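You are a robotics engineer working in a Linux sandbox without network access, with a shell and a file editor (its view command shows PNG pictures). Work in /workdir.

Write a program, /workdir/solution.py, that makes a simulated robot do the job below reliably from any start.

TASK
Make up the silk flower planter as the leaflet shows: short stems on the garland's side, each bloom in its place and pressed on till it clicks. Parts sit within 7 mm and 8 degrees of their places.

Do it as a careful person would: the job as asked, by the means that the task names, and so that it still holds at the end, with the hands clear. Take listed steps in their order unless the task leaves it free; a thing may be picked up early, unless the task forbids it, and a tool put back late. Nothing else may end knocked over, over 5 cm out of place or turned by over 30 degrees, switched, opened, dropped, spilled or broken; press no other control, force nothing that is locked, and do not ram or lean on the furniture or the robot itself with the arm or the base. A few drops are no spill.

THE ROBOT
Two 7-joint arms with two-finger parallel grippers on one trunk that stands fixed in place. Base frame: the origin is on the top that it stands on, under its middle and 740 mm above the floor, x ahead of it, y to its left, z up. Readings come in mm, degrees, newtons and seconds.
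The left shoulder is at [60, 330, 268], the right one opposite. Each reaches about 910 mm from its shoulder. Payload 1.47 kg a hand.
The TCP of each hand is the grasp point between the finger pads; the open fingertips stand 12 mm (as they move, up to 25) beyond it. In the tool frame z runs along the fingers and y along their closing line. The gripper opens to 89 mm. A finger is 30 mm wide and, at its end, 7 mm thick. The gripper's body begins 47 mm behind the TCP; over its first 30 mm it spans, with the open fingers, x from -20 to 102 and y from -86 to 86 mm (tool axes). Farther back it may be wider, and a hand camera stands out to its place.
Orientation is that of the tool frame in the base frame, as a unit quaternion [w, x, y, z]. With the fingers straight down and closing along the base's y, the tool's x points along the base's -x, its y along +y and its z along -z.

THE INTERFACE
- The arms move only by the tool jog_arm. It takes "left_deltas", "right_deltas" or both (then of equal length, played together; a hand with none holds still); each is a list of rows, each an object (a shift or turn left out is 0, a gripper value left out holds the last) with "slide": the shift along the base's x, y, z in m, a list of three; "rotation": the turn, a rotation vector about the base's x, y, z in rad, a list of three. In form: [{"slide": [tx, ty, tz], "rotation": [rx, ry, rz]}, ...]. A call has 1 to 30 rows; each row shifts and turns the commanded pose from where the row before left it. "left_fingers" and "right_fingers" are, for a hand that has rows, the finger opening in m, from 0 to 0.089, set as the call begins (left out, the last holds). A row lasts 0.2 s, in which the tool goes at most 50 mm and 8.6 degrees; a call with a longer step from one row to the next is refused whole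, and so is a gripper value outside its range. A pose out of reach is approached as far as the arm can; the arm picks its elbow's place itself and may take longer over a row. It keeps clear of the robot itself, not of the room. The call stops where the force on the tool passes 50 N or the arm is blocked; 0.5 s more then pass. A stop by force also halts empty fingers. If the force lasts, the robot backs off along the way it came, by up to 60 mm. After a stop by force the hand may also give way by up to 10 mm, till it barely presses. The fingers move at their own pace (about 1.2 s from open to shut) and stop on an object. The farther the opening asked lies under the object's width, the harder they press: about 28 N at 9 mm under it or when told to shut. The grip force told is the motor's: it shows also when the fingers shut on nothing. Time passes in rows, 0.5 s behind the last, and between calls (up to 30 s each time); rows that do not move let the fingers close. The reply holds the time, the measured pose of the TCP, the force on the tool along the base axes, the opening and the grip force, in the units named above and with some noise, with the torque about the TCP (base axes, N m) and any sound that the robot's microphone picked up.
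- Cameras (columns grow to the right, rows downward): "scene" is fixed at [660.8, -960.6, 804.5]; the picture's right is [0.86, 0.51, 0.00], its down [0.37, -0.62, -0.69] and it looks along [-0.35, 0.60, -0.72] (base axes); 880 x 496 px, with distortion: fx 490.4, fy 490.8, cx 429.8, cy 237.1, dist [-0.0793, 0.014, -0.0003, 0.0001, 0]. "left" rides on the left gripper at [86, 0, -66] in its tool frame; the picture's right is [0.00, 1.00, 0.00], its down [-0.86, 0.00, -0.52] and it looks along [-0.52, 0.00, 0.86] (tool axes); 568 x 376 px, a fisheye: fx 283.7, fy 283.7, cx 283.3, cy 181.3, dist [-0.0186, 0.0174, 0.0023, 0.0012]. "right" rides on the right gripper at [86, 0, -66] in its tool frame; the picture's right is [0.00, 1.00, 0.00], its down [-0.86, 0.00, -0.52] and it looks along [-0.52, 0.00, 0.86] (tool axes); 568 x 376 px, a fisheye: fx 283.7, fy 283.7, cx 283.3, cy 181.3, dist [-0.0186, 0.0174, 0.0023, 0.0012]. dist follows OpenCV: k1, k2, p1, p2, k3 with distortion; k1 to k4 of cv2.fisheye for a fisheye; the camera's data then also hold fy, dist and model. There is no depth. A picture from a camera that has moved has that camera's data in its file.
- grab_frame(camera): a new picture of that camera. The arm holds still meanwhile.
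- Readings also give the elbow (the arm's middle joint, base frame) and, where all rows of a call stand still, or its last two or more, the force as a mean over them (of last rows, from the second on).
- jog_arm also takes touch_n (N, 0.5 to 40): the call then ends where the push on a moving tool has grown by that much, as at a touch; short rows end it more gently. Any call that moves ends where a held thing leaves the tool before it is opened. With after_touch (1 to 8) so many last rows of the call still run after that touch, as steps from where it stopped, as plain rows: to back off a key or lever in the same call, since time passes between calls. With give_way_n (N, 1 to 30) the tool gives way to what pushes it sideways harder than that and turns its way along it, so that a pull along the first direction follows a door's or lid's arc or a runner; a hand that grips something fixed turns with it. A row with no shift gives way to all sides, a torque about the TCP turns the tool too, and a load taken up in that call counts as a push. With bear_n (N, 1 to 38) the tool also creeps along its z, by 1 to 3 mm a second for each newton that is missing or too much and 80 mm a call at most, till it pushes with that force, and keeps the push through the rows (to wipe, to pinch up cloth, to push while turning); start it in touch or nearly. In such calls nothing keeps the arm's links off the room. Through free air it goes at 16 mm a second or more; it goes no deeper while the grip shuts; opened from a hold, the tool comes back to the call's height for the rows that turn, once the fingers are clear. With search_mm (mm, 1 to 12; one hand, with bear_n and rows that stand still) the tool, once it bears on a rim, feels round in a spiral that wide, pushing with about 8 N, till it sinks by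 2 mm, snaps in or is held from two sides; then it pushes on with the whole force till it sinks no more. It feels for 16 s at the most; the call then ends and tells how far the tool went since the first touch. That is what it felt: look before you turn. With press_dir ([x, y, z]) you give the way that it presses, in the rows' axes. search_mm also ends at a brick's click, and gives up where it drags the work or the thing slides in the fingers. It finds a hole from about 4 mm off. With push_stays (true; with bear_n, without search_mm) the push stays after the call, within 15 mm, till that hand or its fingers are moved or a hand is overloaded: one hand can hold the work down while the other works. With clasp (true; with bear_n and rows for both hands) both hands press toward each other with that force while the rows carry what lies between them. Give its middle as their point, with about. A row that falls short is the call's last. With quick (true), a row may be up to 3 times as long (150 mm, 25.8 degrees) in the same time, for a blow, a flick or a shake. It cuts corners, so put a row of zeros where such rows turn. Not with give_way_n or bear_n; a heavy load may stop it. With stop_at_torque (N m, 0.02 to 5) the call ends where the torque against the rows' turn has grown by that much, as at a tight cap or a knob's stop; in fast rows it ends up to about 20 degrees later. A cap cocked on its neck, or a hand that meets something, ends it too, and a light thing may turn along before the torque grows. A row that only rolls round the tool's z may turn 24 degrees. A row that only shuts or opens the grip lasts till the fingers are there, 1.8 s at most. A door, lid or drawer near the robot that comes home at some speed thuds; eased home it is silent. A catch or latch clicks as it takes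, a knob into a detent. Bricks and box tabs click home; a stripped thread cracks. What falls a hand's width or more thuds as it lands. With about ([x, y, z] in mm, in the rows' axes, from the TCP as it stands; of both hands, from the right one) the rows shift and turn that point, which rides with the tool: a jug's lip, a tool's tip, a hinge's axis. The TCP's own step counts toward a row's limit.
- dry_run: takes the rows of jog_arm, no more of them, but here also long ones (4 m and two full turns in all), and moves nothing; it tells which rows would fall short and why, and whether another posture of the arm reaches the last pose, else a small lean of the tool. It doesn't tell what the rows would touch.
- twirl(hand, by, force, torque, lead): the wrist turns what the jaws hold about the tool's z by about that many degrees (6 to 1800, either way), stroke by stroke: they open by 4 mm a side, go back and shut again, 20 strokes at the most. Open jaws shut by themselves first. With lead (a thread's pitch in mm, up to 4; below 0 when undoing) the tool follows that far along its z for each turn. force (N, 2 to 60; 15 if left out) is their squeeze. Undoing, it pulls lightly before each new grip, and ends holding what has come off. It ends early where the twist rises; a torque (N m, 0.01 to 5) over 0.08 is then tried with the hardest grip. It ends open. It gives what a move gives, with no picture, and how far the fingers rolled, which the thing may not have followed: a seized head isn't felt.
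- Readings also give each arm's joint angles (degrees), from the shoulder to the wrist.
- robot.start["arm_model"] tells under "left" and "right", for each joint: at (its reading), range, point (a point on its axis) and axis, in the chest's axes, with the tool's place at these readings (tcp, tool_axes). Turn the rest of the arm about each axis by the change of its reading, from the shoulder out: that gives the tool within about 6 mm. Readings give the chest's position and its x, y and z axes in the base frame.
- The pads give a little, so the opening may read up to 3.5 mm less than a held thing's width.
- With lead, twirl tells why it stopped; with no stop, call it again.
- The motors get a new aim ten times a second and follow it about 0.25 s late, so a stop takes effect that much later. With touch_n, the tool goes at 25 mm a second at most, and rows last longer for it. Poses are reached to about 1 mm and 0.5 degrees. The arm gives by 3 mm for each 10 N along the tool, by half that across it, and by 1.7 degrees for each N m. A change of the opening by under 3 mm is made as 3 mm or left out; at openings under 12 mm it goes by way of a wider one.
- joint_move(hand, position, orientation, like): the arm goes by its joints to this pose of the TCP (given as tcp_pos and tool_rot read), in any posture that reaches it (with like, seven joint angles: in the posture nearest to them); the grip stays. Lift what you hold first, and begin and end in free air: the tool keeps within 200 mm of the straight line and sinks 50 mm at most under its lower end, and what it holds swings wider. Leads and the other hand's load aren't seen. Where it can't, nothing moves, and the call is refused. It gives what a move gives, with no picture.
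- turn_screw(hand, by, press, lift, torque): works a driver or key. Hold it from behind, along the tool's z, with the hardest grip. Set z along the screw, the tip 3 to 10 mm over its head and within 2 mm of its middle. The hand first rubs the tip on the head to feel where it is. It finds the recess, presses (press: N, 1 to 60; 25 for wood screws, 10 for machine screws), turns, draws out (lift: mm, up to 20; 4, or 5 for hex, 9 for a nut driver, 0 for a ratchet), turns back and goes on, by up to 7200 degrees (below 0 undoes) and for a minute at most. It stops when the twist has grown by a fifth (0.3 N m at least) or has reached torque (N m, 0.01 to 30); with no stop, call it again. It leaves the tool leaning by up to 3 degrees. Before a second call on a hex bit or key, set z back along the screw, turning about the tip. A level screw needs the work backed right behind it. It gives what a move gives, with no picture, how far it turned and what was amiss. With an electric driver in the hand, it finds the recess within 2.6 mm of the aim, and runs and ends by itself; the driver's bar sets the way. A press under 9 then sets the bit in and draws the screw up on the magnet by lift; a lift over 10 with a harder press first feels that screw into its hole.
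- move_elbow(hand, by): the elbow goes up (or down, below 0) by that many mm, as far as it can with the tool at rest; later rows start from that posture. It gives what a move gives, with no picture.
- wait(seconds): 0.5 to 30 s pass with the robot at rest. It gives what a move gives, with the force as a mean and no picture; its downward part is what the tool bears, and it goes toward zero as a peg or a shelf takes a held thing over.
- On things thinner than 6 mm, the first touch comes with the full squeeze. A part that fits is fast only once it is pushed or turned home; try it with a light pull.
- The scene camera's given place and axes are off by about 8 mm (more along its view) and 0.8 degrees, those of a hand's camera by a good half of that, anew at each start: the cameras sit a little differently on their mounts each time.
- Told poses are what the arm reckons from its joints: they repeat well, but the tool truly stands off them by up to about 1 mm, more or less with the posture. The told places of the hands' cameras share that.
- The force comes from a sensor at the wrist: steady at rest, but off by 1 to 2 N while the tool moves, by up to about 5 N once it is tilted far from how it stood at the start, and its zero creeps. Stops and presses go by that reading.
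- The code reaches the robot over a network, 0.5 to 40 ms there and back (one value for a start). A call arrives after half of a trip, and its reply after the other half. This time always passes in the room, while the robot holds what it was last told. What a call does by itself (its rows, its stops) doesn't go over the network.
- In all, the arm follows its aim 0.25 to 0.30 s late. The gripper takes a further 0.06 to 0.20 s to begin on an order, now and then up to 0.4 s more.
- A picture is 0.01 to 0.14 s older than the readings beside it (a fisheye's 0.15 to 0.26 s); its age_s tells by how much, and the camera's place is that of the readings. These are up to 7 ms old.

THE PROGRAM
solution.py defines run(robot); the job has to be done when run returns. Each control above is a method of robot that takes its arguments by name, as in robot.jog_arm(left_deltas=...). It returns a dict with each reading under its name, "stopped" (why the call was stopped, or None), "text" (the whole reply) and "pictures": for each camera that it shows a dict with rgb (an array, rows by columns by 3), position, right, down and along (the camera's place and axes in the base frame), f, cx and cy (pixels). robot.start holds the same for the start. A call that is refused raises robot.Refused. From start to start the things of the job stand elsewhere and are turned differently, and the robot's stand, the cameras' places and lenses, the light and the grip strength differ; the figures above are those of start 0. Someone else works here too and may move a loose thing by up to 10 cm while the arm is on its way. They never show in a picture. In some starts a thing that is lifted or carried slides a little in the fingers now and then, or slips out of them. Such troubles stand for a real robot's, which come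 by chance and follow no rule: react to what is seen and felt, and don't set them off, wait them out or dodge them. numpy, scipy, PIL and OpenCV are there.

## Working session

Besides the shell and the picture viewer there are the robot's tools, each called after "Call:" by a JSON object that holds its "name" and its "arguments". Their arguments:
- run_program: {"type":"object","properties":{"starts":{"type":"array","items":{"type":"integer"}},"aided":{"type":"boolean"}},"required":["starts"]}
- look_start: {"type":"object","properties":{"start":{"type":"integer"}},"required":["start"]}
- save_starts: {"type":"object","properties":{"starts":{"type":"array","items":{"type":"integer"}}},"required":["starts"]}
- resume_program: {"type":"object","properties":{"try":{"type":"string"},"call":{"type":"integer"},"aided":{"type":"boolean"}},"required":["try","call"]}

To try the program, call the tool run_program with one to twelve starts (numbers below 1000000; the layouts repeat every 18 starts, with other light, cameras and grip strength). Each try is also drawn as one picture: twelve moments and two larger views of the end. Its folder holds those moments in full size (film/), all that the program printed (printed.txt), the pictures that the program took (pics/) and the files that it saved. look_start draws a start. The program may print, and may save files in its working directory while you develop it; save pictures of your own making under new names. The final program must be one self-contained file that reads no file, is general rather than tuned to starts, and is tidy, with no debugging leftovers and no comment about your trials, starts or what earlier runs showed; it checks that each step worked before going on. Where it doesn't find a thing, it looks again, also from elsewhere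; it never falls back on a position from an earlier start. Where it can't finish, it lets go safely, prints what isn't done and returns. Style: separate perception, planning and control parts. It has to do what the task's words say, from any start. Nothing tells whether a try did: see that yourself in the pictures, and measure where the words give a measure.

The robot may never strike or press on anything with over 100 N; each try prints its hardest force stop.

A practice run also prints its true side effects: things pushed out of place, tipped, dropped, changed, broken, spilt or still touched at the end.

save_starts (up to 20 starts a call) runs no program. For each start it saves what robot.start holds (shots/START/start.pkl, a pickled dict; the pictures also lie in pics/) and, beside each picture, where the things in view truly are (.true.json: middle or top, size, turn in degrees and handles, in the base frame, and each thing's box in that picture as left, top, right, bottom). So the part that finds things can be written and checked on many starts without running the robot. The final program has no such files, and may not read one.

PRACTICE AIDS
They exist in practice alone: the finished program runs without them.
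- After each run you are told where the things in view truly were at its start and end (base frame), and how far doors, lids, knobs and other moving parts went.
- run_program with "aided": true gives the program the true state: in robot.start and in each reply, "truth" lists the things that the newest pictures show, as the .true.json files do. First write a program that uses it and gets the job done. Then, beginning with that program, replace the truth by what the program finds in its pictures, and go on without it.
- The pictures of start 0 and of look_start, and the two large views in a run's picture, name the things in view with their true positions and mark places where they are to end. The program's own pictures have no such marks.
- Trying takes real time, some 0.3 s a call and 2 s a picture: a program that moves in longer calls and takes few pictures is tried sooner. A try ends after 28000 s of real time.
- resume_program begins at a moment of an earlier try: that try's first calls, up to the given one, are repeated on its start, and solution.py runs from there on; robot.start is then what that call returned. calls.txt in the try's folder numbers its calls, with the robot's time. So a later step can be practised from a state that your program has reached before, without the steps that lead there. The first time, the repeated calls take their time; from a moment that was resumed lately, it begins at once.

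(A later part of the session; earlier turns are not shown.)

```bash
cd /workdir && cat src/s_job.py
```

```text
SAFE_HEIGHT, SURVEY_HEIGHT = 313.0, 425.0
HEXAGONS = np.vstack([np.zeros(3), heading(np.array([0, 180, 60, 240, 120, 300])),
                      1.73 * heading(np.array([30, 210, 330, 150, 90, 270])), 2 * heading(np.array([0, 180]))])


class Job:
    """The leaflet's steps. One hand works while the other waits; after any trouble the table is looked over anew."""
    MOST_TROUBLES, MOST_MOVES = 14, 60

    def __init__(self, robot):
        self.rig = Rig(robot)
        self.scene = self.hand = self.plan = self.hold = None
        self.surveyed, self.way_back, self.misses = False, [], []
        self.calibrated, self.refined = set(), set()
        self.setbacks = Trouble, robot.Refused, ValueError, LookupError

    # ---- The whole job

    def run(self):
        troubles, in_doubt = 0, True
        for _ in range(self.MOST_MOVES):
            try:
                if in_doubt:
                    self.recover()
                    self.survey()
                    self.put_loads_aside()
                    in_doubt = False
                if self.scene.open_steps():
                    self.advance()
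                else:
                    self.check_result()
                    break
            except self.setbacks as trouble:
                print(f"Trouble: {trouble}.")
                in_doubt, troubles = True, troubles + 1
                if troubles > self.MOST_TROUBLES:
                    break
        self.finish()

    def advance(self):
        """Do the next thing that the leaflet asks for, or prepare it."""
        scene, step = self.scene, self.scene.open_steps()[0]
        if scene.seated and not scene.garland_known:
            return self.find_garland()
        for hole, _ in scene.mounted:
            if hole in scene.unchecked:
                return self.check_stem(hole)
        if scene.seated and not scene.mounted:
            for hand in (other(self.hand), self.hand):
                self.refine_camera(hand)
        hole, plan = self.choose(step)
        plan = self.pick(plan)
        if plan and plan.mounting:
            self.put_home(plan, hole)
        elif plan:
            self.set_down([plan.place])

    def choose(self, step):
        """The hole to work toward, the farthest first, and the transfer to make for it."""
        places = {hole: self.scene.place(hole, kind) for hole, kind in step.items()}
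        shoulder = self.rig.arms[self.nearest_hand()].shoulder
        for hole in sorted(places, key=lambda hole: -norm(places[hole].middle - shoulder)):
            plan = self.planner().next_move(step[hole], places[hole])
            if plan:
                return hole, plan
        if self.scene.unseen():
            raise Trouble("not found: " + ", ".join(self.scene.unseen()))
        raise Trouble(f"no way is found to bring {name(places[hole])} to its place")

    def check_result(self):
        """Look the finished planter over from both ends of its front."""
        self.use(self.nearest_hand())
        middle = self.scene.holder.pose.out((0, 0, 150))
        views = self.inspect(middle, 270, 45, bearing(self.scene.holder.pose.R[:, 1]))
        for key in self.scene.mounted:
            if presence(self.scene.standing(*key), views, self.scene.walls()) < 0:
                raise Trouble(f"{name(self.scene.mounted[key])} is not at hole {key[0]}")

    def finish(self):
        self.surveyed = bool(self.scene and self.scene.crates)
        try:
            self.recover()
            self.put_loads_aside()
            if self.hand:
                self.park(self.hand)
        except self.setbacks as trouble:
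            print(f"The hand stays where it is: {trouble}.")
        steps = self.scene.open_steps() if self.scene else STEPS
        undone = ", ".join(kind for step in steps for kind in step.values())
        print(f"Not done: {undone}." if undone else "The planter is made up.")

    def recover(self):
        """Open fingers that have lost their load, and draw back into free air."""
        rig = self.rig
        for hand, load in rig.held().items():
            if not rig.grips(hand, load.kind):
                rig.loads[hand] = None
                rig.fingers(hand, self.hold.opening)
        while self.way_back:
            rig.feel(self.hand, self.way_back.pop(), 15.0)

    def put_loads_aside(self):
        for hand in self.rig.held():
            self.use(hand)
            self.check_load(self.rig.photo(hand))
            self.set_down(resting_places(self.scene, self.plan.thing, self.rig.arms[hand].shoulder))

    # ---- Arms

    def room(self):
        if self.surveyed:
            return self.scene.room() + [TABLE_TOP]
        return [*self.scene.table.wall(), TABLE_TOP, Unexplored(self.scene.table, self.rig.shoulders)]

    def space(self):
        return self.rig.space(self.hand, self.room())

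    def nearest_hand(self):
        table = self.scene.table
        planter = self.scene.crates.get("planter")
        work = planter.middle if planter else table.frame.out([*(table.low + table.high) / 2, 0])
        return min(HANDS, key=lambda hand: norm(self.rig.arms[hand].shoulder - work))

    def planner(self):
        """A planner that counts on the working arm making way for the other."""
        rig, stations = self.rig, {}
        for hand in (self.nearest_hand(), other(self.nearest_hand())):
            rest = rig.solids(other(hand))[:None if hand == self.hand else 1]
            stations[hand] = Space(rig.arms[hand], hand_spheres(50), [], rest), rig.joints(hand)
        return Planner(self.scene, stations, self.misses)

    def park(self, hand):
        table, space = self.scene.table, self.rig.space(hand, self.room())
        middle = table.frame.into(self.rig.arms[self.nearest_hand()].shoulder)[0]
        work = Box(table.frame, (middle - 420, table.low[1] + 140, 0), (middle + 420, table.high[1] - 150, 600))
        self.rig.travel(space, parking(space, self.rig.joints(hand), work))

    def use(self, hand):
        if hand != self.hand:
            self.hand = hand
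            self.park(other(hand))

    # ---- Looking

    def go_to_any(self, space, poses, costs, near=None, through=None):
        """Go to the handiest pose that the arm can get to, in a posture like the one given. False if to none.

        The way there may lead through another space."""
        here = self.rig.joints(space.arm.hand) if near is None else near
        for _ in range(3):
            found = poses and best_posture(space, here, poses, costs)
            if not found:
                break
            try:
                self.rig.travel(through or space, found[1])
                return True
            except NoWay:
                costs = costs + [300 * (norm(pose.p - poses[found[0]].p) < 90) for pose in poses]
        return False

    def look_at(self, target, distance, slant, bearings, near=None, line=np.zeros(3)):
        """Close pictures of a point, one for each yaw and side of it that the hand can get to."""
        views = []
        for yaw, side in bearings:
            poses, costs = viewpoints(target, distance, slant, yaw, side, views, self.scene.room(), line)
            if self.go_to_any(self.space(), poses, costs, near):
                views.append(self.rig.photo(self.hand))
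        return views

    def inspect(self, target, distance, slant, yaw, near=None, line=np.zeros(3)):
        """Close pictures of a point from either side of a yaw."""
        views = self.look_at(target, distance, slant, [(yaw, -1), (yaw, 1)], near, line)
        if not views:
            raise Trouble("no free place is found to look from")
        return views

    def look_round(self, target, distance, yaw):
        return self.look_at(target, distance, 20, [(yaw + turned, 0) for turned in (0, 120, 240)])

    def survey(self):
        """Look the table over from above, with more pictures and with the other hand while something is missing."""
        rig = self.rig
        overview = rig.photo("scene")
        if self.scene is None:
            feet = [Turned(level(shoulder), UP, [(0, 75), (300, 75)]) for shoulder in rig.shoulders]
            self.scene = Scene(find_table(overview), CAMERA_POLE + feet)
        scene = self.scene
        held = list(rig.held().values())
        height = SURVEY_HEIGHT + 70 * len(held)
        self.surveyed, views = False, []
        for hand in HANDS:
            self.rise(hand, height + 15)
        coverage = Coverage(spots_to_survey(overview, scene.table, rig.shoulders), height)
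        near = self.nearest_hand()
        for hand, most in ((near, 9), (other(near), 4), (near, 6), (other(near), 5)):
            self.use(hand)
            views += self.sweep(coverage, most)
            if not self.calibrated:
                views += self.calibrate(find_crate("holder", views, scene.table, least=0.5), views, 330)
            elif hand not in self.calibrated:
                self.compare(views)
            scene.table = measure_table(scene.table, views)
            trusted = [rig.cameras[known] for known in self.calibrated]
            scene.take_stock([view for view in views if view.camera in trusted])
            if not scene.unseen(held):
                break
            coverage.wanted += 1
        if {"holder", "planter"} & set(scene.unseen(held)):
            raise Trouble("not found: " + ", ".join(scene.unseen(held)))
        self.surveyed = True

    def rise(self, hand, height):
        """Bring an arm up from among the things that are known, to over whatever else may stand on the table."""
        rig, scene = self.rig, self.scene
        room = (scene.room() if scene.crates else scene.table.wall()) + [TABLE_TOP]
        known = rig.space(hand, room).including(rig.joints(hand))
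        blind, pose = known.among(self.room()), rig.pose(hand)
        lack = SAFE_HEIGHT - (pose.out(known.tool_spheres[:, :3])[:, 2] - known.tool_spheres[:, 3]).min()
        if 0 < lack < 60 and follow(known, rig.joints(hand), [pose.shifted(lack * UP)]) is not None:
            rig.glide(hand, pose.shifted(lack * UP))
        here = rig.joints(hand)
        if blind.slack(here, TRAVEL_GAP)[0] < min(known.slack(here, TRAVEL_GAP)[0], 0) - 3:
            poses = [looking(level(pose.p) + shift + height * UP, 0, 25, yaw)
                     for yaw in range(0, 360, 45) for shift in 90 * HEXAGONS[:13]]
            self.go_to_any(blind, poses, np.zeros(len(poses)), through=known)

    def sweep(self, coverage, most):
        rig, hand = self.rig, self.hand
        if not rig.loads[hand]:
            rig.fingers(hand, WIDE_OPEN)
        views = [rig.photo(hand)]
        coverage.add(views[0])
        while len(views) <= most and self.go_to_any(self.space(), *coverage.viewpoints(views[0])):
            views.append(rig.photo(hand))
            coverage.add(views[-1])
        for view in views:
            view.renew()
        return views

    def calibrate(self, holder, views, distance):
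        """Learn how the hand's camera sits from pictures of the holder's holes; returns the pictures taken for it."""
        if holder is None:
            return []
        camera, former = self.rig.cameras[self.hand], self.rig.cameras[self.hand].correction
        close = self.look_round(holder.pose.out((0, 0, SIZES["holder"][2])), distance, bearing(holder.pose.R[:, 1]))
        own = [view for view in views + close if view.camera is camera]
        for reach in (18, 5):
            holder, count = fit_holes(holder, own, [camera], reach)
        if count >= 8 and camera.plausible:
            self.calibrated.add(self.hand)
        else:
            camera.correct(former)
        return close

    def compare(self, views):
        """Learn how the hand's camera sits from its pictures of things that the other camera has placed."""
        camera = self.rig.cameras[self.hand]
        own = [view for view in views if view.camera is camera]
        things = [thing for thing in self.scene.things() if thing.kind != "leaflet"]
        if own and fit_camera(own, things) > 150 and camera.plausible:
            self.calibrated.add(self.hand)
        else:
            camera.correct(np.zeros(6))

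    def refine_camera(self, hand):
        """Calibrate from close by, once, if that hand can get there."""
        holder = self.scene.holder
        in_reach = norm(level(holder.middle - self.rig.arms[hand].shoulder)) < 820
        if hand not in self.refined and holder.lean < 3 and in_reach:
            self.use(hand)
            self.scene.confirm(self.calibrate(holder, self.scene.views, 210), holder.middle)
            self.refined.add(hand)

    def find_garland(self):
        self.use(self.nearest_hand())
        planter, views = self.scene.crates["planter"], []
        shoulder = self.rig.arms[self.hand].shoulder
        for side, along in itertools.product((1, -1), (0, 1)):
            inward = planter.pose.R[:, 1] * np.sign(planter.pose.R[:, 1] @ (planter.middle - shoulder)) * side
            views += self.look_at(planter.middle - 38 * inward, 210, 52, [(bearing(inward), along)])
            self.scene.confirm(views[-1:], planter.middle)
            self.scene.turn_to_garland(views)
            if self.scene.garland_known:
                return
        raise Trouble("the garland is not seen on either side")

    # ---- Picking

    def pick(self, plan):
        """Look closely at the thing, plan anew, and take it up. Returns the plan that is followed, if one is left."""
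        rig, scene, hand = self.rig, self.scene, plan.hand
        self.refine_camera(hand)
        self.use(hand)
        if hand not in self.calibrated:
            self.compare(self.look_round(plan.thing.middle, 300, yaw_of(plan.pick.goal)))
        thing = self.study(plan.thing, plan.pick)
        plan = self.planner().transfer(hand, thing, plan.place, plan.mounting)
        if plan is None:
            return None
        self.plan, self.hold, visit = plan, plan.hold, plan.pick
        self.misses.append(visit.goal)
        rig.fingers(hand, self.hold.opening)
        rig.travel(self.space(), visit.posture)
        view = rig.photo(hand)
        scene.confirm([view], thing.middle)
        if thing.kind == "holder" and pushed_along(thing, view):
            raise Trouble("the holder has been moved along itself")
        self.way_back = [visit.aside]
        self.grip(visit.goal, thing)
        rig.loads[hand] = thing.placed(rig.pose(hand).inverse())
        scene.remove(thing)
        self.way_back = [visit.aloft, visit.above]
        self.withdraw()
        if not rig.grips(hand, thing.kind):
            raise Trouble(f"{name(thing)} did not come along")
        self.misses.pop()
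        return plan

    def study(self, thing, visit):
        """The thing as it shows from the side on which it is to be taken and, if it lies askew, from others."""
        scene, is_stem = self.scene, thing.kind in STEM_LENGTH
        slant = 20 if thing.kind == "holder" else 28 if is_stem and thing.lean > 45 else 55
        line = thing.axis if is_stem else np.zeros(3)
        views = self.inspect(thing.middle, 200, slant, yaw_of(visit.goal), visit.posture, line)
        if thing.kind == "holder" and thing.lean > 3:
            sides = [(bearing(thing.pose.R[:, 0]) + side, 0) for side in (90, -90)]
            views += self.look_at(thing.middle, 230, 45, sides)
        scene.confirm(views, thing.middle)
        thing = scene.restudy(thing, views if len(views) > 1 else views + scene.views)
        if thing.kind in BLOOMS and 20 < thing.lean < 160:
            thing = scene.restudy(thing, views + self.inspect(thing.middle, 200, 55, bearing(thing.axis)))
        return thing

    def grip(self, goal, thing):
        rig, hand = self.rig, self.hand
        short = rig.feel(hand, goal, 5.0, creep=8)
        if short > 3.5 or rig.pose(hand).gap(goal)[0] > 4.5:
            raise Trouble(f"the fingers came to a stop {short:.0f} mm short of {name(thing)}")
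        if rig.state["stopped"]:
            rig.shift(hand, 1.5 * UP)
        width = rig.fingers(hand, self.hold.squeeze)
        if not rig.grips(hand, thing.kind):
            rig.fingers(hand, self.hold.opening)
            raise Trouble(f"the fingers closed to {width:.0f} mm on {name(thing)}")

    def withdraw(self):
        while self.way_back:
            self.rig.glide(self.hand, self.way_back.pop(), touch=12.0)

    # ---- Putting

    def put_home(self, plan, hole):
        """Mount the load. One that doesn't go home is set down at once, to be taken afresh."""
        try:
            if plan.thing.kind == "holder":
                self.seat_holder(plan)
            elif plan.thing.is_stem:
                self.plant_stem(plan, hole)
            else:
                self.press_bloom(plan, hole)
        except Misfit:
            self.recover()
            self.put_loads_aside()
            raise

    def check_load(self, view):
        """Take in how the load lies in the fingers now."""
        rig, hand = self.rig, self.hand
        if not rig.grips(hand, rig.loads[hand].kind):
            raise Trouble(f"{name(rig.loads[hand])} is no longer in the hand")
        rig.loads[hand] = study_load(rig.loads[hand], view) or rig.loads[hand]
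        self.hold = replace(self.hold, load=rig.loads[hand])

    def approach(self, places, planned=None):
        """Carry the load to just above the first of the places that the arm can reach; returns that and the visit.

        A visit that was planned will do if no better one is found and the load lies as it was meant to."""
        rig, hand = self.rig, self.hand
        for place in places:
            space = self.space()
            visit = best_visit(space, rig.joints(hand), put_visits(self.scene.room(), self.hold, place), picking=False)
            if visit is None and planned and self.aim(planned, place).gap(planned.goal)[0] < 3:
                visit = planned
            if visit:
                rig.travel(space, visit.posture)
                self.way_back = [visit.aloft]
                rig.glide(hand, visit.above)
                return place, visit
        raise Misfit(f"{name(rig.loads[hand])} can't be brought to its place as it is held")

    def bring(self, places, planned=None):
        """Approach a place and check the load and the things round it. Returns the place, the visit and the picture."""
        place, visit = self.approach(places, planned)
        view = self.rig.photo(self.hand)
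        self.check_load(view)
        self.scene.confirm([view], place.middle)
        return place, visit, view

    def aim(self, visit, place):
        """The tool pose, like the visit's, at which the load as it lies now is let go at the place."""
        held = self.rig.loads[self.hand].placed(visit.goal)
        goal = held.motion_to(drop_point(self.hold, place)) * visit.goal
        distance, angle = goal.gap(visit.goal)
        if distance > 14 or angle > 10:
            raise Misfit(f"{name(place)} has shifted in the hand")
        return goal

    def let_go(self, visit):
        rig, hand = self.rig, self.hand
        rig.fingers(hand, self.hold.opening)
        rig.loads[hand] = None
        self.way_back = [rig.pose(hand).shifted(visit.aside.p - visit.goal.p)]
        self.withdraw()

    def probe(self, goal, depth, spacing, touch):
        """Lower the load past a rim that lies so far above the goal. Where it meets the rim, try beside; where it
        catches just below, push a little harder.

        Returns the goal as far aside as it went in."""
        rig, hand = self.rig, self.hand
        for offset in spacing * HEXAGONS @ turn(UP, yaw_of(goal)).T:
            aim = goal.shifted(offset)
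            rig.glide(hand, aim.shifted((depth + 4) * UP))
            short = rig.feel(hand, aim.shifted((depth - 7) * UP), touch, creep=11)
            if 2.5 <= short < 5:
                short = rig.feel(hand, aim.shifted((depth - 7) * UP), 2 * touch, creep=5)
            if short < 2.5:
                return aim
            rig.shift(hand, (aim.p[2] + depth + 4 - rig.pose(hand).p[2]) * UP)
        raise Misfit(f"{name(rig.loads[hand])} does not go in")

    def sink(self, goal, touch, leeway):
        """Lower the load to the goal or till it bears, which must be within the leeway."""
        short = self.rig.feel(self.hand, goal, touch, creep=8)
        if short > leeway:
            raise Misfit(f"{name(self.rig.loads[self.hand])} sticks {short:.0f} mm above its place")

    def seat_holder(self, plan):
        scene, planter = self.scene, self.scene.crates["planter"]
        views = self.inspect(planter.middle + 26 * UP, 250, 25, yaw_of(plan.put.goal), near=plan.put.posture)
        scene.confirm(views, planter.middle)
        self.check_load(views[-1])
        scene.add(fit_rim(planter, views))
        place, visit, _ = self.bring([scene.place(None, "holder")], plan.put)
        self.sink(self.enter_planter(self.aim(visit, place), drop_point(self.hold, place)), 8.0, 12.0)
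        scene.add(planter_round(self.rig.held()[self.hand]))
        scene.add(scene.place(None, "holder"))
        self.let_go(visit)

    def enter_planter(self, goal, holder):
        """Dip a corner of the holder in, bring it up against the end wall and then the side wall, and level it.

        Returns the goal as far aside as the walls turned out to be."""
        rig, hand = self.rig, self.hand
        space = rig.space(hand, self.room(), hand_spheres(rig.opening(hand)))
        entry = best_entry(space, rig.joints(hand), goal, holder)
        leans, offset, stroke = entry.leans(), entry.first_offset(), entry.STANDOFF + entry.PLAY + 2.5
        rig.glide(hand, entry.pose(leans[0], offset + (entry.DIP + 6) * UP))
        self.sink(entry.pose(leans[0], offset), 4.0, 2.5)
        for wall, lean, then in zip((entry.end, entry.side), leans, leans[1:]):
            short = rig.feel(hand, entry.pose(lean, offset + stroke * wall), 4.0, creep=stroke)
            offset = offset + (stroke - short + entry.DIP * (lean @ UP) @ wall - entry.PLAY) * wall
            rig.glide(hand, entry.pose(then, offset))
        return goal.shifted(level(offset))

    def plant_stem(self, plan, hole):
        scene, kind = self.scene, plan.thing.kind
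        top = scene.holder.pose.out(HOLES[hole])
        views = self.inspect(top, 200, 28, yaw_of(plan.put.goal), near=plan.put.posture)
        scene.confirm(views, top)
        self.check_load(views[-1])
        scene.restudy_holder(views)
        place, visit, _ = self.bring([scene.place(hole, kind)], plan.put)
        goal, depth = self.aim(visit, place), sunk(drop_point(self.hold, place))
        scene.unchecked.add(hole)
        self.sink(self.probe(goal, depth, 3.5, 3.5), 4.0, max(depth - 14, 3))
        scene.mount(hole, place)
        self.let_go(visit)

    def check_stem(self, hole):
        """See whether a stem has sunk to the bottom of its hole."""
        place = self.scene.place(hole, stem_for(hole))
        views = self.inspect(place.at(place.length - 45), 190, 60, yaw_of(self.rig.pose(self.hand)))
        self.scene.check_hole(hole, views)

    def press_bloom(self, plan, hole):
        rig, scene, hand, kind = self.rig, self.scene, self.hand, plan.thing.kind
        tip = scene.standing(hole, stem_for(hole)).tip
        views = self.inspect(tip - 15 * UP, 170, 58, yaw_of(plan.put.goal), near=plan.put.posture)
        scene.confirm(views, tip)
        self.check_load(views[-1])
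        scene.restudy_stem(hole, views)
        _, visit, view = self.bring([scene.place(hole, kind)], plan.put)
        scene.restudy_stem(hole, views + [view.bare()] * 3)
        place = scene.place(hole, kind)
        idle = rig.force(hand)
        self.press(self.probe(self.aim(visit, place), sunk(place), 2.5, 3.0), idle)
        scene.mount(hole, place)
        self.let_go(visit)

    def press(self, goal, idle):
        """Push the bloom straight down, bit by bit, till it clicks; then take the push off."""
        rig, hand = self.rig, self.hand
        start = asked = rig.pose(hand).p
        try:
            while not rig.heard("snap"):
                here = rig.pose(hand).p
                if norm(rig.force(hand) - idle) > 42 or here[2] < goal.p[2] - 9:
                    raise Misfit(f"{name(rig.loads[hand])} does not click")
                step = 0.7 * level(start - here) - 1.2 * UP
                rig.shift(hand, step)
                asked = asked + step
        finally:
            if not rig.state["stopped"]:
                rig.shift(hand, rig.pose(hand).p - asked)

    def set_down(self, places):
        """Put the load on the table, in a way that suits how it lies in the fingers or else how it was taken.

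        One that meets the table early, as it lies askew, is pressed level."""
        try:
            place, visit, _ = self.bring(places)
            goal = self.aim(visit, place)
        except Misfit:
            self.withdraw()
            self.hold = self.plan.hold
            place, visit = self.approach(places)
            goal = visit.goal
        if self.rig.feel(self.hand, goal.shifted(-UP), 3.5, creep=8) > 8:
            self.rig.feel(self.hand, goal.shifted(-UP), 8.0, creep=8)
        self.scene.add(place)
        self.let_go(visit)


def yaw_of(tool):
    """The way that the hand's camera faces, seen from above."""
    return bearing(tool.R[:, 1]) - 90


def run(robot):
    Job(robot).run()
```

```bash
cd /workdir && cat src/a_head.py && cat src/m_world.py
```

```text
"""Make up the silk flower planter with a two-armed robot.

Units are mm, degrees and newtons; places are in the base frame unless said otherwise.
The file has four parts: geometry, perception, planning and control.
"""
import copy
import itertools
import weakref
from collections import Counter
from dataclasses import dataclass, field, replace

import cv2
import numpy as np
from scipy import ndimage, optimize
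from scipy.spatial.distance import cdist
from scipy.spatial.transform import Rotation

UP = np.array([0.0, 0.0, 1.0])
HANDS = ("left", "right")
RANDOM = np.random.default_rng(0)


class Trouble(Exception):
    """A step did not work out; the text says what was seen or felt."""


class NoWay(Trouble):
    """An arm can't get to where it should, though it has touched nothing."""


class Misfit(Trouble):
    """The load does not go to its place as it is held. Nothing hints that other things have moved."""


# ======================================================================================
# Geometry
# ======================================================================================

def unit(v):
    v = np.asarray(v, float)
    return v / np.maximum(np.linalg.norm(v, axis=-1, keepdims=True), 1e-12)


def norm(v):
    return np.linalg.norm(v, axis=-1)


def grid(*axes):
    return np.stack(np.meshgrid(*axes, indexing="ij"), -1).astype(float)


def heading(degrees):
    """The level unit vector at this angle from the base's x."""
    a = np.radians(degrees)
    return np.stack([np.cos(a), np.sin(a), np.zeros_like(a)], -1)


def bearing(v):
    return np.degrees(np.arctan2(v[1], v[0]))


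def level(v):
    return np.asarray(v, float) * [1.0, 1.0, 0.0]


def turn(axis, degrees):
    return Rotation.from_rotvec(unit(axis) * np.radians(degrees)).as_matrix()


def angle_between(a, b):
    return np.degrees(np.arccos(np.clip(np.sum(unit(a) * unit(b), -1), -1, 1)))


def turn_between(a, b):
    """The smallest turn that takes direction a to direction b."""
    return turn(np.cross(a, b), angle_between(a, b))


def axes_from(z, x):
    """Right-handed axes (as columns) with this z, and x as near to the given one as can be."""
    z = unit(z)
    x = unit(np.asarray(x, float) - z * np.dot(x, z))
    return np.column_stack([x, np.cross(z, x), z])


class Pose:
    """A rigid placement: origin p and axes R (as columns)."""

    def __init__(self, p=(0, 0, 0), R=np.eye(3)):
        self.p, self.R = np.array(p, float), np.array(R, float)

    def __mul__(self, other):
        return Pose(self.p + self.R @ other.p, self.R @ other.R)

    def inverse(self):
        return Pose(-self.R.T @ self.p, self.R.T)

    def out(self, points):
        """From this frame to its parent."""
        return np.asarray(points, float) @ self.R.T + self.p

    def into(self, points):
        """From the parent to this frame."""
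        return (np.asarray(points, float) - self.p) @ self.R

    def shifted(self, shift):
        return Pose(self.p + shift, self.R)

    def turned(self, R, about):
        return Pose(about + R @ (self.p - about), R @ self.R)

    def gap(self, other):
        """Distance and angle to another pose."""
        angle = Rotation.from_matrix(other.R @ self.R.T).magnitude()
        return norm(other.p - self.p), np.degrees(angle)

    def toward(self, other, share):
        spin = Rotation.from_matrix(other.R @ self.R.T).as_rotvec()
        return Pose(self.p + share * (other.p - self.p),
                    Rotation.from_rotvec(share * spin).as_matrix() @ self.R)

    def nudged(self, six):
        """Shifted (mm) and turned (degrees) by six small numbers in its own axes."""
        return self * Pose(six[:3], Rotation.from_rotvec(np.radians(six[3:])).as_matrix())


def upright(p, yaw):
    return Pose(p, turn(UP, yaw))


class Unexplored:
    """All that might stand on the table before it has been looked at. Nothing tall stands at the arms' feet."""

    def __init__(self, table, feet):
        self.column = Box(table.frame, (*table.low - 40, -2000), (*table.high + 40, 2000))
        self.feet = level(feet)
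        self.bounds = np.array([-2000, -2000, 0]), np.array([2000, 2000, 275])

    def distance(self, points):
        top = np.interp(cdist(level(points), self.feet).min(1), (170, 260), (150, 275))
        return np.maximum(points[:, 2] - top, self.column.distance(points))


TABLE_TOP = Box(Pose(), (-2000, -2000, -300), (2000, 2000, 0))
CAMERA_POLE = [Turned((-12, 0, 0), UP, [(0, 52), (105, 52), (150, 30), (640, 30), (650, 100), (950, 100)]),
               Turned((-12, 0, 100), (-0.215, 0, 1), [(0, 22), (900, 22)]),
               Box(Pose(), (-115, -28, 85), (48, 28, 115))]
POLE_SPHERES = np.vstack([beads((-12, 0, 10, 62), (-12, 0, 100, 58)), beads((-20, 0, 140, 32), (-184, 0, 900, 36)),
                          beads((-100, 0, 100, 32), (25, 0, 100, 32))])
# No arm reaches round the back of the pole.
DIVIDE = Box(Pose(), (-1000, -1, 0), (-12, 1, 1300))
# The cameras don't look this high, and a shelf may hang there.
OVERHEAD = Box(Pose(), (-2000, -2000, 1030), (2000, 2000, 2000))
# Where the controller lets no gripper go: round the arms' feet and the foot of the camera's pole.
KEEP_OUT = [Balls(np.vstack([beads((77, y, 53, 73), (77, y, 74, 73)),
                             beads((55, y, 56, 73), (55, y, 200, 73), spacing=0.4)]))
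            for y in (-330, 330)] + [Balls(np.array([(-12, 0, 35, 68)]))]
GRIPPER_RIM = np.flatnonzero(np.abs(hand_spheres(0)[:, 3] - 4) > 3)


def carried(spheres, R, t):
    """Centres of these spheres for each of many turns and shifts."""
    return spheres[:, :3] @ R.transpose(0, 2, 1) + t[:, None]


class Arm(Kinematics):
    """An arm's joints together with its shape. It doesn't lean far back, nor straighten its elbow or wrist."""
    LEAST = (-180, -72, -180, 33, -180, 6, -180)

    def __init__(self, hand, model, chest):
        super().__init__(model, chest)
        side = 1 if hand == "right" else -1
        self.hand, self.low = hand, np.maximum(self.low, self.LEAST)
        self.shape = [spheres * [1, side, 1, 1] + [*self.shoulder, 0] for spheres in LINK_SPHERES]
        self.link_of = np.concatenate([[k] * len(spheres) for k, spheres in enumerate(self.shape)])
        self.link_radii = np.concatenate([spheres[:, 3] for spheres in self.shape])
        self.flange = np.array([[*(level(self.shoulder) + 45 * heading(yaw)), 28] for yaw in range(0, 360, 30)])

    def link_centres(self, R, t):
        return np.concatenate([carried(spheres, R[:, k], t[:, k]) for k, spheres in enumerate(self.shape)], 1)

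    def solids(self, q, tool_spheres, berth=0.0):
        """The arm at rest as an obstacle, from its foot out; beyond the shoulder it is thicker by the berth."""
        centres = self.link_centres(*self.links(q))[0]
        links = np.column_stack([centres, self.link_radii + berth * np.minimum(self.link_of / 2, 1)])
        tool = placed_spheres(tool_spheres, self.pose(q)) + [0, 0, 0, berth]
        return [Balls(links[self.link_of < 2]), Balls(links[(self.link_of >= 2) & (self.link_of < 5)]),
                Balls(links[self.link_of >= 5]), Balls(tool)]


class Space:
    """Where one arm may go, with its gripper and load as given, among the solids of the room and of the other arm."""
    LINK_GAP, ROBOT_GAP, SELF_GAP, JOINT_GAP = 22.0, 22.0, 6.0, 7.0

    def __init__(self, arm, tool_spheres, room, other_arm):
        self.arm, self.tool_spheres, self.room = arm, tool_spheres, room
        self.shunned = [*CAMERA_POLE, DIVIDE, OVERHEAD, *other_arm]
        self.low, self.high = arm.low + self.JOINT_GAP, arm.high - self.JOINT_GAP

    def _but(self, **changes):
        space = copy.copy(self)
        vars(space).update(changes)
        return space

    def among(self, room):
        return self._but(room=room)

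    def opened(self, opening):
        return self._but(tool_spheres=hand_spheres(opening))

    def including(self, q):
        """With the joints' ranges widened to take in this posture, so that the arm can leave it."""
        return self._but(low=np.minimum(self.low, q - 1), high=np.maximum(self.high, q + 1))

    def tool_gap(self, p, R):
        """The gap between the room and the gripper with its load, for many poses."""
        return clearance(self.room, carried(self.tool_spheres, R, p), self.tool_spheres[:, 3]).min(1)

    def arm_slack(self, q):
        """What is left of the safety gaps that concern the links and the robot itself."""
        arm = self.arm
        R, t = arm.links(q)
        p, tool_R = arm.tool_poses(R, t)
        links, radii = arm.link_centres(R, t), arm.link_radii
        moving = arm.link_of >= 2
        coarse = self.tool_spheres[(self.tool_spheres[:, 3] > 7.5) | (np.arange(len(self.tool_spheres)) % 4 == 0)]
        tool, rim = carried(coarse, tool_R, p), self.tool_spheres[GRIPPER_RIM]
        slack = [clearance(self.room, links[:, moving], radii[moving]).min(1) - self.LINK_GAP,
                 clearance(self.shunned, links[:, moving], radii[moving]).min(1) - self.ROBOT_GAP,
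                 clearance(self.shunned, tool, coarse[:, 3]).min(1) - self.ROBOT_GAP + 10,
                 clearance(KEEP_OUT, carried(rim, tool_R, p), rim[:, 3]).min(1) - 4,
                 3 * np.minimum(q - self.low, self.high - q).min(1)]
        for near, far, far_radii, gap in (
                (arm.link_of <= 3, tool, coarse[:, 3], self.ROBOT_GAP),
                (arm.link_of == 4, tool, coarse[:, 3], self.SELF_GAP),
                (arm.link_of == 5, tool[:, coarse[:, 2] > -140], coarse[coarse[:, 2] > -140, 3], self.SELF_GAP),
                (arm.link_of <= 2, links[:, arm.link_of >= 5], radii[arm.link_of >= 5], self.SELF_GAP + 8),
                (arm.link_of <= 1, links[:, arm.link_of == 4], radii[arm.link_of == 4], self.SELF_GAP + 8)):
            a = links[:, near]
            square = (a * a).sum(-1)[:, :, None] + (far * far).sum(-1)[:, None] - 2 * a @ far.transpose(0, 2, 1)
            slack.append((np.sqrt(np.maximum(square, 0)) - radii[near, None] - far_radii).min((1, 2)) - gap)
        return np.min(slack, 0)

    def slack(self, q, gap):
        """Above 0 where the postures are free, with this gap round the gripper."""
        q = np.atleast_2d(q)
        return np.minimum(self.arm_slack(q), self.tool_gap(*self.arm.tool_poses(*self.arm.links(q))) - gap)
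```

```bash
cd /workdir && cat src/b_kit.py && cat src/c_view.py
```

```text
# The kit. Boxes are length, width and height; their frame stands under their middle, x along them.
SIZES = {"planter": (270.0, 76.0, 52.0), "holder": (250.0, 56.0, 62.0), "block": (170.0, 104.0, 36.0),
         "board": (190.0, 125.0, 10.0)}
PLANTER_WALL = 8.0
PLANTER_FLOOR = 8.0
HOLES = np.array([(x, -16.0 * (-1) ** i, SIZES["holder"][2]) for i, x in enumerate(np.linspace(-105, 105, 6))])
HOLE_DEPTH = 45.0
LEAFLET = np.array([420.0, 297.0])
LEAFLET_LEAN = 27.0
STEM_LENGTH = {"long": 179.0, "short": 124.0}
STEM_FOOT = 48.0
PIN = 9.0
BLOOMS = ("red", "white", "yellow", "purple")
BLOOM_HEIGHT = 40.0
BLOOM_WIDTH = 44.0
BLOOM_WAIST = 27.0
UPRIGHT, ON_ITS_SIDE, UPSIDE_DOWN = 0, 52, 180
BLOOM_RESTS = {UPRIGHT: BLOOM_WAIST, ON_ITS_SIDE: 20.5, UPSIDE_DOWN: 13.0}  # the waist's height, by lean
SOCKET = [(0, 5.5), (9, 5.5)]
PETALS = [(9.5, 7), (12, 13), (18, 19), (25, 21.5), (33, 21), (39, 14)]

# What the leaflet shows, step by step: the part for each hole. The holder's -y is the garland's side.
STEPS = [{None: "holder"}, {1: "long", 3: "long", 5: "long"}, {0: "short", 2: "short", 4: "short"},
         {1: "red", 3: "white", 5: "red"}, {0: "yellow", 2: "purple", 4: "yellow"}]

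# Colour classes, one bit each. A pixel with none shows nothing that can be told.
TABLE, WHITE, WOOD, OLIVE, GREEN, RED, YELLOW, PURPLE = (1 << bit for bit in range(8))
PALE, BACKGROUND = WHITE | WOOD, TABLE | WHITE | WOOD
COLOURS = {"planter": PALE, "holder": OLIVE | GREEN, "block": PALE, "board": PALE, "leaflet": 255 ^ TABLE,
           "long": GREEN, "short": GREEN, "red": RED, "white": WHITE, "yellow": YELLOW, "purple": PURPLE}


class Box:
    def __init__(self, pose, low, high):
        low, high = np.array(low, float), np.array(high, float)
        self.pose, self.half = pose * Pose((low + high) / 2), (high - low) / 2
        reach = np.abs(self.pose.R) @ self.half
        self.bounds = self.pose.p - reach, self.pose.p + reach

    @classmethod
    def standing(cls, pose, size):
        return cls(pose, (-size[0] / 2, -size[1] / 2, 0), (size[0] / 2, size[1] / 2, size[2]))

    def corners(self):
        return self.pose.out(self.half * list(itertools.product((-1, 1), repeat=3)))

    def distance(self, points):
        over = np.abs(self.pose.into(points)) - self.half
        return norm(np.maximum(over, 0)) + np.minimum(over.max(-1), 0)

    def crossed(self, eye, points):
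        """Where the lines of sight to the points enter the box, as shares of their lengths; infinite if never."""
        start = self.pose.into(eye)
        run = self.pose.into(points) - start + 1e-9
        a, b = (-self.half - start) / run, (self.half - start) / run
        enter, leave = np.minimum(a, b).max(-1), np.maximum(a, b).min(-1)
        return np.where((enter < leave) & (leave > 0), enter, np.inf)


class Turned:
    """A solid of revolution, given by its radius along its axis."""

    def __init__(self, foot, axis, outline):
        self.foot, self.axis, self.outline = np.array(foot, float), unit(axis), np.array(outline, float)
        ends = self.foot + np.outer(self.outline[[0, -1], 0], self.axis)
        radius = self.outline[:, 1].max()
        self.bounds = ends.min(0) - radius, ends.max(0) + radius

    def corners(self):
        ring = heading(np.arange(0, 360, 15.0)) @ axes_from(self.axis, (0.36, 0.48, 0.8)).T
        return np.vstack([self.foot + along * self.axis + radius * ring for along, radius in self.outline])

    def distance(self, points):
        along = (points - self.foot) @ self.axis
        flat = np.stack([along, norm(points - self.foot - along[:, None] * self.axis)], -1)
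        rim = np.vstack([self.outline[0] * [1, 0], self.outline, self.outline[-1] * [1, 0]])
        start, run = rim[:-1], np.diff(rim, axis=0)
        offset = flat[:, None] - start
        share = np.clip((offset * run).sum(-1) / np.maximum((run * run).sum(-1), 1e-9), 0, 1)
        gap = norm(offset - share[..., None] * run).min(1)
        inside = flat[:, 1] < np.interp(along, *self.outline.T, left=-1, right=-1)
        return np.where(inside, -gap, gap)


class Foliage(Turned):
    """Where a stem's leaves may be. They fill little of it."""


class Balls:
    def __init__(self, spheres):
        self.centres, self.radii = spheres[:, :3], spheres[:, 3]
        self.bounds = (self.centres - self.radii[:, None]).min(0), (self.centres + self.radii[:, None]).max(0)

    def distance(self, points):
        return (cdist(points, self.centres) - self.radii).min(1)


FAR = 45.0


def clearance(solids, centres, radii):
    """The gap between each sphere and the nearest solid, FAR at the most."""
    points, reach = centres.reshape(-1, 3), np.broadcast_to(radii, centres.shape[:-1]).ravel()
    gaps = np.full(len(points), FAR)
    low, high = (points - (reach + FAR)[:, None]).T.copy(), (points + (reach + FAR)[:, None]).T.copy()
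    for solid in solids:
        near = np.flatnonzero((low[2] < solid.bounds[1][2]) & (high[2] > solid.bounds[0][2]))
        for k in (0, 1):
            near = near[(low[k, near] < solid.bounds[1][k]) & (high[k, near] > solid.bounds[0][k])]
        if len(near):
            gaps[near] = np.minimum(gaps[near], solid.distance(points[near]) - reach[near])
    return gaps.reshape(centres.shape[:-1])


def beads(*corners, spacing=0.7):
    """Spheres (x, y, z, radius) strung along a line of such spheres."""
    corners = np.array(corners, float)
    strung = [corners[:1]]
    for a, b in zip(corners, corners[1:]):
        count = int(np.ceil(norm(b[:3] - a[:3]) / (spacing * (a[3] + b[3]) / 2)))
        strung.append(np.linspace(a, b, count + 1)[1:])
    return np.vstack(strung)


def placed_spheres(spheres, pose):
    return np.column_stack([pose.out(spheres[:, :3]), spheres[:, 3]])


@dataclass(eq=False)
class Crate:
    """The planter, the holder (seated once it is in the planter), a wooden rack, or the leaflet
    (its frame is under its front edge, y to its back)."""
    kind: str
    pose: Pose
    seated: bool = False

    @property
    def middle(self):
        return self.box.pose.p

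    @property
    def lean(self):
        return angle_between(self.pose.R[:, 2], UP)

    @property
    def overturned(self):
        return self.lean > 50

    @property
    def box(self):
        if self.kind == "leaflet":
            return Box.standing(self.pose * Pose(R=turn((1, 0, 0), -LEAFLET_LEAN)), (LEAFLET[0], 2, LEAFLET[1]))
        return Box.standing(self.pose, SIZES[self.kind])

    def walls(self):
        """What can't be seen through."""
        if self.kind != "planter":
            return [self.box]
        x, y, z = np.array(SIZES["planter"]) * [0.5, 0.5, 1]
        return [Box(self.pose, low, high) for low, high in (
            ((-x, -y, 0), (x, PLANTER_WALL - y, z)), ((-x, y - PLANTER_WALL, 0), (x, y, z)),
            ((-x, -y, 0), (PLANTER_WALL - x, y, z)), ((x - PLANTER_WALL, -y, 0), (x, y, z)),
            ((-x, -y, 0), (x, y, PLANTER_FLOOR)))]

    def solids(self):
        """What can't be moved through: that takes in the board's pegs and the leaflet's stand."""
        if self.kind == "board":
            return [self.box] + [Turned(self.pose.out((x, y, 0)), UP, [(0, 6), (17, 6), (17.1, 2), (25, 2)])
                                 for x in (-62, 0, 62) for y in (-32, 32)]
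        if self.kind == "leaflet":
            return [Box(self.box.pose, -self.box.half - 4, self.box.half + [4, 150, 4])]
        return self.walls()

    def pieces(self):
        """Convex pieces to look for, each with its colours and how exactly it is known."""
        if self.seated:
            x, y, z = np.array(SIZES["holder"]) * [0.5, 0.5, 1]
            return [(Box(self.pose, (-x, -y, SIZES["planter"][2] - PLANTER_FLOOR), (x, y, z)), OLIVE, 0.8)]
        return [(self.box, COLOURS[self.kind], 0.4)]

    def probes(self):
        """Points that show its colour from all sides."""
        return self.box.pose.out(0.85 * self.box.half * grid((-1, -0.5, 0, 0.5, 1), (-1, 0, 1), (0, 1)).reshape(-1, 3))

    def spheres(self):
        length, width, height = SIZES[self.kind]
        end, side = length / 2 - 12, width / 2 - 12
        rows = [beads((-end, y, z, 16), (end, y, z, 16), spacing=1.4) for y in (-side, side) for z in (13, height - 13)]
        return placed_spheres(np.vstack(rows), self.pose)

    def placed(self, pose):
        return replace(self, pose=pose * self.pose)

    def rolled(self, degrees):
        """Turned about its long axis."""
        return self.placed(Pose().turned(turn(self.pose.R[:, 0], degrees), self.middle))

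    def frames(self):
        """Its frame, and the others in which it looks the same."""
        return [self.pose * upright((0, 0, 0), yaw) for yaw in (0, 180)]

    def motion_to(self, other):
        return min(other.frames(), key=lambda frame: frame.gap(self.pose)[1]) * self.pose.inverse()


@dataclass(eq=False)
class Part:
    """A stem or a bloom: where its lower end is and which way it points from there."""
    kind: str
    foot: np.ndarray
    axis: np.ndarray

    @property
    def is_stem(self):
        return self.kind in STEM_LENGTH

    @property
    def length(self):
        return STEM_LENGTH.get(self.kind, BLOOM_HEIGHT)

    @property
    def tip(self):
        return self.at(self.length)

    @property
    def middle(self):
        return self.at(self.length / 2 if self.is_stem else BLOOM_WAIST)

    @property
    def lean(self):
        return angle_between(self.axis, UP)

    @property
    def overturned(self):
        return not self.is_stem and self.lean > 110

    def at(self, along):
        return self.foot + np.multiply.outer(along, self.axis)

    def _turned(self, outline):
        return Turned(self.foot, self.axis, outline)

    def leaves(self):
        return Foliage(self.foot, self.axis, [(self.length - 70, 3), (self.length - 42, 22), (self.length - 39, 22)])

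    def solids(self):
        if not self.is_stem:
            return [self._turned(SOCKET + PETALS)]
        end = self.length
        return [self._turned([(0, 4), (STEM_FOOT, 4), (STEM_FOOT + 1, 3), (end - 15, 3), (end - 12, 5), (end - PIN, 5),
                              (end - PIN + 0.1, 2), (end, 2)]), self.leaves()]

    def pieces(self):
        """Convex pieces to look for, each with its colours and how exactly it is known."""
        if not self.is_stem:
            return [(self._turned(PETALS), COLOURS[self.kind], 1.2), (self._turned(SOCKET), GREEN | OLIVE, 0.4)]
        end = self.length
        outlines = [[(0, 1.5), (2, 3), (5, 4), (STEM_FOOT, 4)], [(STEM_FOOT, 3), (end - 68, 3)],
                    [(end - 45, 3), (end - 14, 3)], [(end - 14, 3), (end - 11, 5), (end - PIN, 5)],
                    [(end - PIN, 2), (end - 2, 2), (end, 0.8)]]
        return [(self._turned(outline), GREEN, 0.25) for outline in outlines]

    def probes(self):
        """Points that show its colour from all sides."""
        if self.is_stem:
            return self.at(np.linspace(8, self.length - 12, 14))
        return self.middle + 7 * grid(*[(-1, 1)] * 3).reshape(-1, 3)

    def spheres(self):
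        if self.is_stem:
            return np.vstack([beads((*self.at(4.0), 4), (*self.at(self.length - 4), 4), spacing=2),
                              [(*self.at(self.length - 48), 20)]])
        return np.array([(*self.at(5.5), 5.5), (*self.at(BLOOM_WAIST), 22)])

    def placed(self, pose):
        return Part(self.kind, pose.out(self.foot), pose.R @ self.axis)

    def frames(self):
        """Frames at its foot, with z along it, all round. The first has a level x."""
        first = Pose(self.foot, axes_from(self.axis, np.cross(UP, self.axis) + [0, 1e-6, 0]))
        return [first * upright((0, 0, 0), roll) for roll in np.arange(0, 360, 7.5)]

    def motion_to(self, other):
        return Pose(other.foot, turn_between(self.axis, other.axis)) * Pose(-self.foot)


# ======================================================================================
# Perception
# ======================================================================================

class Camera:
    """What is learnt about a camera: its place on the tool, how it sits off that, and how the table looks to it."""
    DOUBT = np.array([4, 4, 8, 0.5, 0.5, 0.5])

    def __init__(self):
        self.mount = None
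        self.correction = np.zeros(6)
        self.table_tints = []
        self.views = weakref.WeakSet()

    @property
    def plausible(self):
        return np.all(np.abs(self.correction) < 3.5 * self.DOUBT)

    def correct(self, correction):
        self.correction = correction
        for view in self.views:
            view.renew()


BURNT_OUT = 240


def tints(rgb):
    """Lightness, blueness and greenness on a logarithmic scale."""
    r, g, b = np.moveaxis(np.log(rgb + 6), -1, 0)
    return np.stack([g, b - r, g - (r + b) / 2], -1)


def table_tint(tint):
    """The tint of the table: the commonest one among the bluest pixels."""
    lit = tint[tint[:, 0] > np.percentile(tint[:, 0], 90) - 1.0]
    usual = np.median(lit[lit[:, 1] > np.percentile(lit[:, 1], 92) - 0.1], 0)
    for _ in range(3):
        usual = np.median(lit[np.abs(lit[:, 1] - usual[1]) < 0.09], 0)
    return usual


def colour_classes(tint, near_robot):
    """The class of each pixel, from its tint less the table's."""
    light, blue, green = np.moveaxis(tint, -1, 0)
    rules = [((green > 0.15) & (green > -0.85 * blue), GREEN), ((green > 0.15) & (green > -0.42 * blue), OLIVE),
             ((green < -0.18) & (blue < green), RED), (green < -0.18, PURPLE),
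             ((blue < -0.75) & (green > 0.33 + 0.17 * np.maximum(blue, -1.3)), YELLOW),
             (light < np.where(near_robot, -1.1, -1.8), 0),
             (blue < -0.57 + 0.35 * np.clip(light, -0.3, 0.35), WOOD), (blue < -0.15, WHITE)]
    return np.select(*zip(*rules), TABLE).astype(np.uint8)


def with_stems(classes, ground_classes, contrast):
    """Stems blur into their ground: thin lines count as green if they are olive, or darker and greener than it."""
    broad = cv2.morphologyEx((classes == OLIVE).astype(np.uint8), cv2.MORPH_OPEN, np.ones((7, 7)))
    olive = (classes == OLIVE) & (cv2.dilate(broad, np.ones((3, 3))) == 0)
    dark = (contrast[..., 0] < -0.25) & (contrast[..., 2] > 0.06) & (ground_classes & BACKGROUND > 0)
    return np.where(olive | dark & (classes & (BACKGROUND | YELLOW) > 0), GREEN, classes).astype(np.uint8)


class View:
    """One picture with its camera and the spheres that stand for the robot and its load, which are blanked out.

    A hand's picture also has the pose of its tool and the spheres of its gripper."""

    def __init__(self, picture, camera, robot_spheres, tool=None, gripper=None):
        self.rgb = np.asarray(picture["rgb"], np.float32)
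        self.size = np.array(self.rgb.shape[1::-1])
        self.focal = np.array([picture["f"], picture.get("fy", picture["f"])])
        self.centre = np.array([picture["cx"], picture["cy"]])
        self.lens = np.array([*picture.get("dist", ()), 0, 0, 0, 0, 0], float)
        self.fisheye = picture.get("model") == "fisheye"
        axes = np.column_stack([picture["right"], picture["down"], picture["along"]])
        self.told = Pose(picture["position"], Rotation.from_matrix(axes).as_matrix())
        if tool is not None:
            camera.mount = tool.into(self.told.p) if camera.mount is None else camera.mount
            self.told = Pose(tool.out(camera.mount), self.told.R)
        self.camera, self.robot_spheres, self.tool, self.gripper = camera, robot_spheres, tool, gripper
        smooth = cv2.GaussianBlur(self.rgb, (0, 0), 0.7)
        self.tint, self.ground_tint = tints(smooth), tints(cv2.morphologyEx(smooth, cv2.MORPH_CLOSE, np.ones((9, 9))))
        camera.views.add(self)
        self.renew()

    def renew(self):
        """Take in what is now known about the camera."""
        self.pose = self.told.nudged(self.camera.correction)
        self.hidden = self.covered(self.robot_spheres) | (self.rgb.max(-1) < 3)
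        if len(self.camera.table_tints) < 7:
            self.camera.table_tints.append(table_tint(self.tint[~self.hidden][::9]))
        usual = np.percentile(self.camera.table_tints, 60, axis=0)
        near_robot = cv2.dilate(self.hidden.astype(np.uint8), np.ones((41, 41))) > 0
        classes = [colour_classes(tint - usual.astype(np.float32), near_robot)
                   for tint in (self.tint, self.ground_tint)]
        classes = with_stems(*classes, self.tint - self.ground_tint)
        self.classes = np.where((classes == TABLE) & (self.rgb[..., 0] > BURNT_OUT), WHITE, classes) * ~self.hidden

    def bare(self):
        """The same picture for what is at the fingers, where nothing but the gripper can be in the way."""
        view = copy.copy(self)
        view.robot_spheres = self.gripper
        view.renew()
        return view

    def _bent(self, angle):
        """The distance from the picture's middle, in focal lengths, of rays at this angle to the camera's axis."""
        k = self.lens
        if self.fisheye:
            return angle * np.polyval([k[3], k[2], k[1], k[0], 1], np.minimum(angle, 1.4) ** 2)
        slope = np.tan(np.minimum(angle, 1.3))
        return slope * np.polyval([k[4], k[1], k[0], 1], np.minimum(slope, 1.5) ** 2)

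    def pixels(self, points, pose=None):
        local = (pose or self.pose).into(points)
        aside = np.maximum(np.hypot(local[..., 0], local[..., 1]), 1e-9)
        scale = self._bent(np.arctan2(aside, local[..., 2])) / aside
        return local[..., :2] * scale[..., None] * self.focal + self.centre

    def on_level(self, pixels, height, pose=None):
        """Where the rays of these pixels meet a level plane."""
        pose = pose or self.pose
        flat = (np.asarray(pixels, float) - self.centre) / self.focal
        angles = np.linspace(0, 1.3, 400)
        angle = np.interp(norm(flat), self._bent(angles), angles)[..., None]
        rays = np.concatenate([unit(flat) * np.sin(angle), np.cos(angle)], -1) @ pose.R.T
        return pose.p + rays * ((height - pose.p[2]) / np.minimum(rays[..., 2], -1e-3))[..., None]

    def read(self, image, pixels):
        """The nearest values of an image as large as the picture; 0 outside."""
        x, y = np.rint(pixels[..., 0]).astype(int), np.rint(pixels[..., 1]).astype(int)
        inside = (x >= 0) & (y >= 0) & (x < self.size[0]) & (y < self.size[1])
        return image[y * inside, x * inside] * inside

    def colours(self, pixels):
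        """Colours between the pixels, for a table of places."""
        return cv2.remap(self.rgb, pixels.astype(np.float32), None, cv2.INTER_LINEAR)

    def covered(self, spheres):
        """The pixels that these spheres hide."""
        offsets, radii = spheres[:, :3] - self.pose.p, spheres[:, 3]
        distances = norm(offsets)
        ahead = (distances > radii + 12) & (offsets @ self.pose.R[:, 2] > 0.1 * distances)
        offsets, radii = offsets[ahead], radii[ahead] / np.sqrt(1 - (radii / distances)[ahead] ** 2)
        across = unit(np.cross(offsets, self.pose.R[:, 0]))
        sides = np.stack([across, np.cross(unit(offsets), across)], 1) * radii[:, None, None]
        rims = self.pixels(self.pose.p + offsets[:, None] + heading(np.arange(0, 360, 30.0))[:, :2] @ sides)
        mask = np.zeros(self.rgb.shape[:2], np.uint8)
        for rim in np.rint(np.clip(rims, -3000, 3000)).astype(np.int32):
            cv2.fillConvexPoly(mask, rim, 1)
        return mask > 0

    def behind(self, points, walls):
        """Which points lie behind one of the boxes."""
        reach = 1 - 1.5 / norm(points - self.pose.p)
        return np.any([wall.crossed(self.pose.p, points) < reach for wall in walls] + [reach > 1], 0)


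@dataclass
class Table:
    """The frame has its x along the wall and its y toward it. The top spans low to high; the wall is at high y,
    or nearer by the doubt."""
    frame: Pose
    low: np.ndarray
    high: np.ndarray
    doubt: float

    def holds(self, points, margin=0.0):
        local = self.frame.into(points)[..., :2]
        return np.all((local > self.low + margin) & (local < self.high - margin), -1)

    def wall(self):
        """Its solids. Higher up, where the arms swing, it gets a wider berth."""
        return [Box(self.frame, (-2000, self.high[1] - self.doubt - berth, foot), (2000, 2000, 1500))
                for berth, foot in ((0, -300), (35, 200))]

    def points(self, step, heights=(0.0,)):
        return self.frame.out(grid(*(np.arange(low, high, step) for low, high in zip(self.low, self.high)), heights))


def table_outline(view):
    """Points round the patches of the table's colour, and which of them lie in plain sight."""
    blue = cv2.morphologyEx((view.classes == TABLE).astype(np.uint8), cv2.MORPH_OPEN, np.ones((7, 7)))
    patches = [c[:, 0] for c in cv2.findContours(blue, cv2.RETR_EXTERNAL, cv2.CHAIN_APPROX_NONE)[0]
               if cv2.contourArea(c) > 1500]
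    pixels = np.vstack(patches + [np.zeros((0, 2))])
    plain = cv2.erode((~view.hidden).astype(np.uint8), np.ones((9, 9)), borderValue=0)
    return view.on_level(pixels, 0.0), view.read(plain, pixels) > 0


def find_table(view):
    """The table's top, roughly, from the straight edges of its colour. The wall stands at the nearer edge ahead."""
    points, plain = table_outline(view)
    if plain.sum() < 100:
        raise Trouble("the table is not in the picture")
    yaws = np.arange(0, 360, 0.5)
    reach = points @ heading(yaws).T
    extent = np.percentile(reach, 98, axis=0)
    support = (np.abs(reach[plain] - extent) < 10).sum(0)
    sides = np.argmax(support.reshape(4, -1).sum(0)) + np.arange(4) * len(yaws) // 4
    wall = min((k for k in sides if heading(yaws[k])[0] > 0.3), key=lambda k: extent[k])
    frame = upright((0, 0, 0), yaws[wall] - 90)
    low, high = np.percentile(frame.into(points)[:, :2], [1, 99], axis=0)
    return Table(frame, low, np.array([high[0], extent[wall]]), 65.0)


def measure_table(table, views):
    """The table with those of its edges placed anew that these close pictures show."""
    points = np.vstack([points[plain & (norm(points - view.pose.p) < 750)]
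                        for view in views for points, plain in [table_outline(view)]])
    former, options = np.concatenate([table.low, table.high]), []
    places = former[:, None] + np.outer((-1, -1, 1, 1), np.arange(-130, 260))
    for yaw in sorted(np.arange(-3, 3.1, 0.25), key=abs):
        frame = table.frame * upright((0, 0, 0), yaw)
        local = np.sort(np.tile(frame.into(points)[:, :2], 2).T)
        counts = np.array([row.searchsorted(at + 4) - row.searchsorted(at - 4) for row, at in zip(local, places)])
        options.append((counts.max(1), frame, places[np.arange(4), counts.argmax(1)]))
    counts, frame, found = max(options, key=lambda option: option[0].sum())
    if counts[3] < 150:
        return table
    return Table(frame, *np.where(counts >= 150, found, former).reshape(2, 2), 10.0)
```

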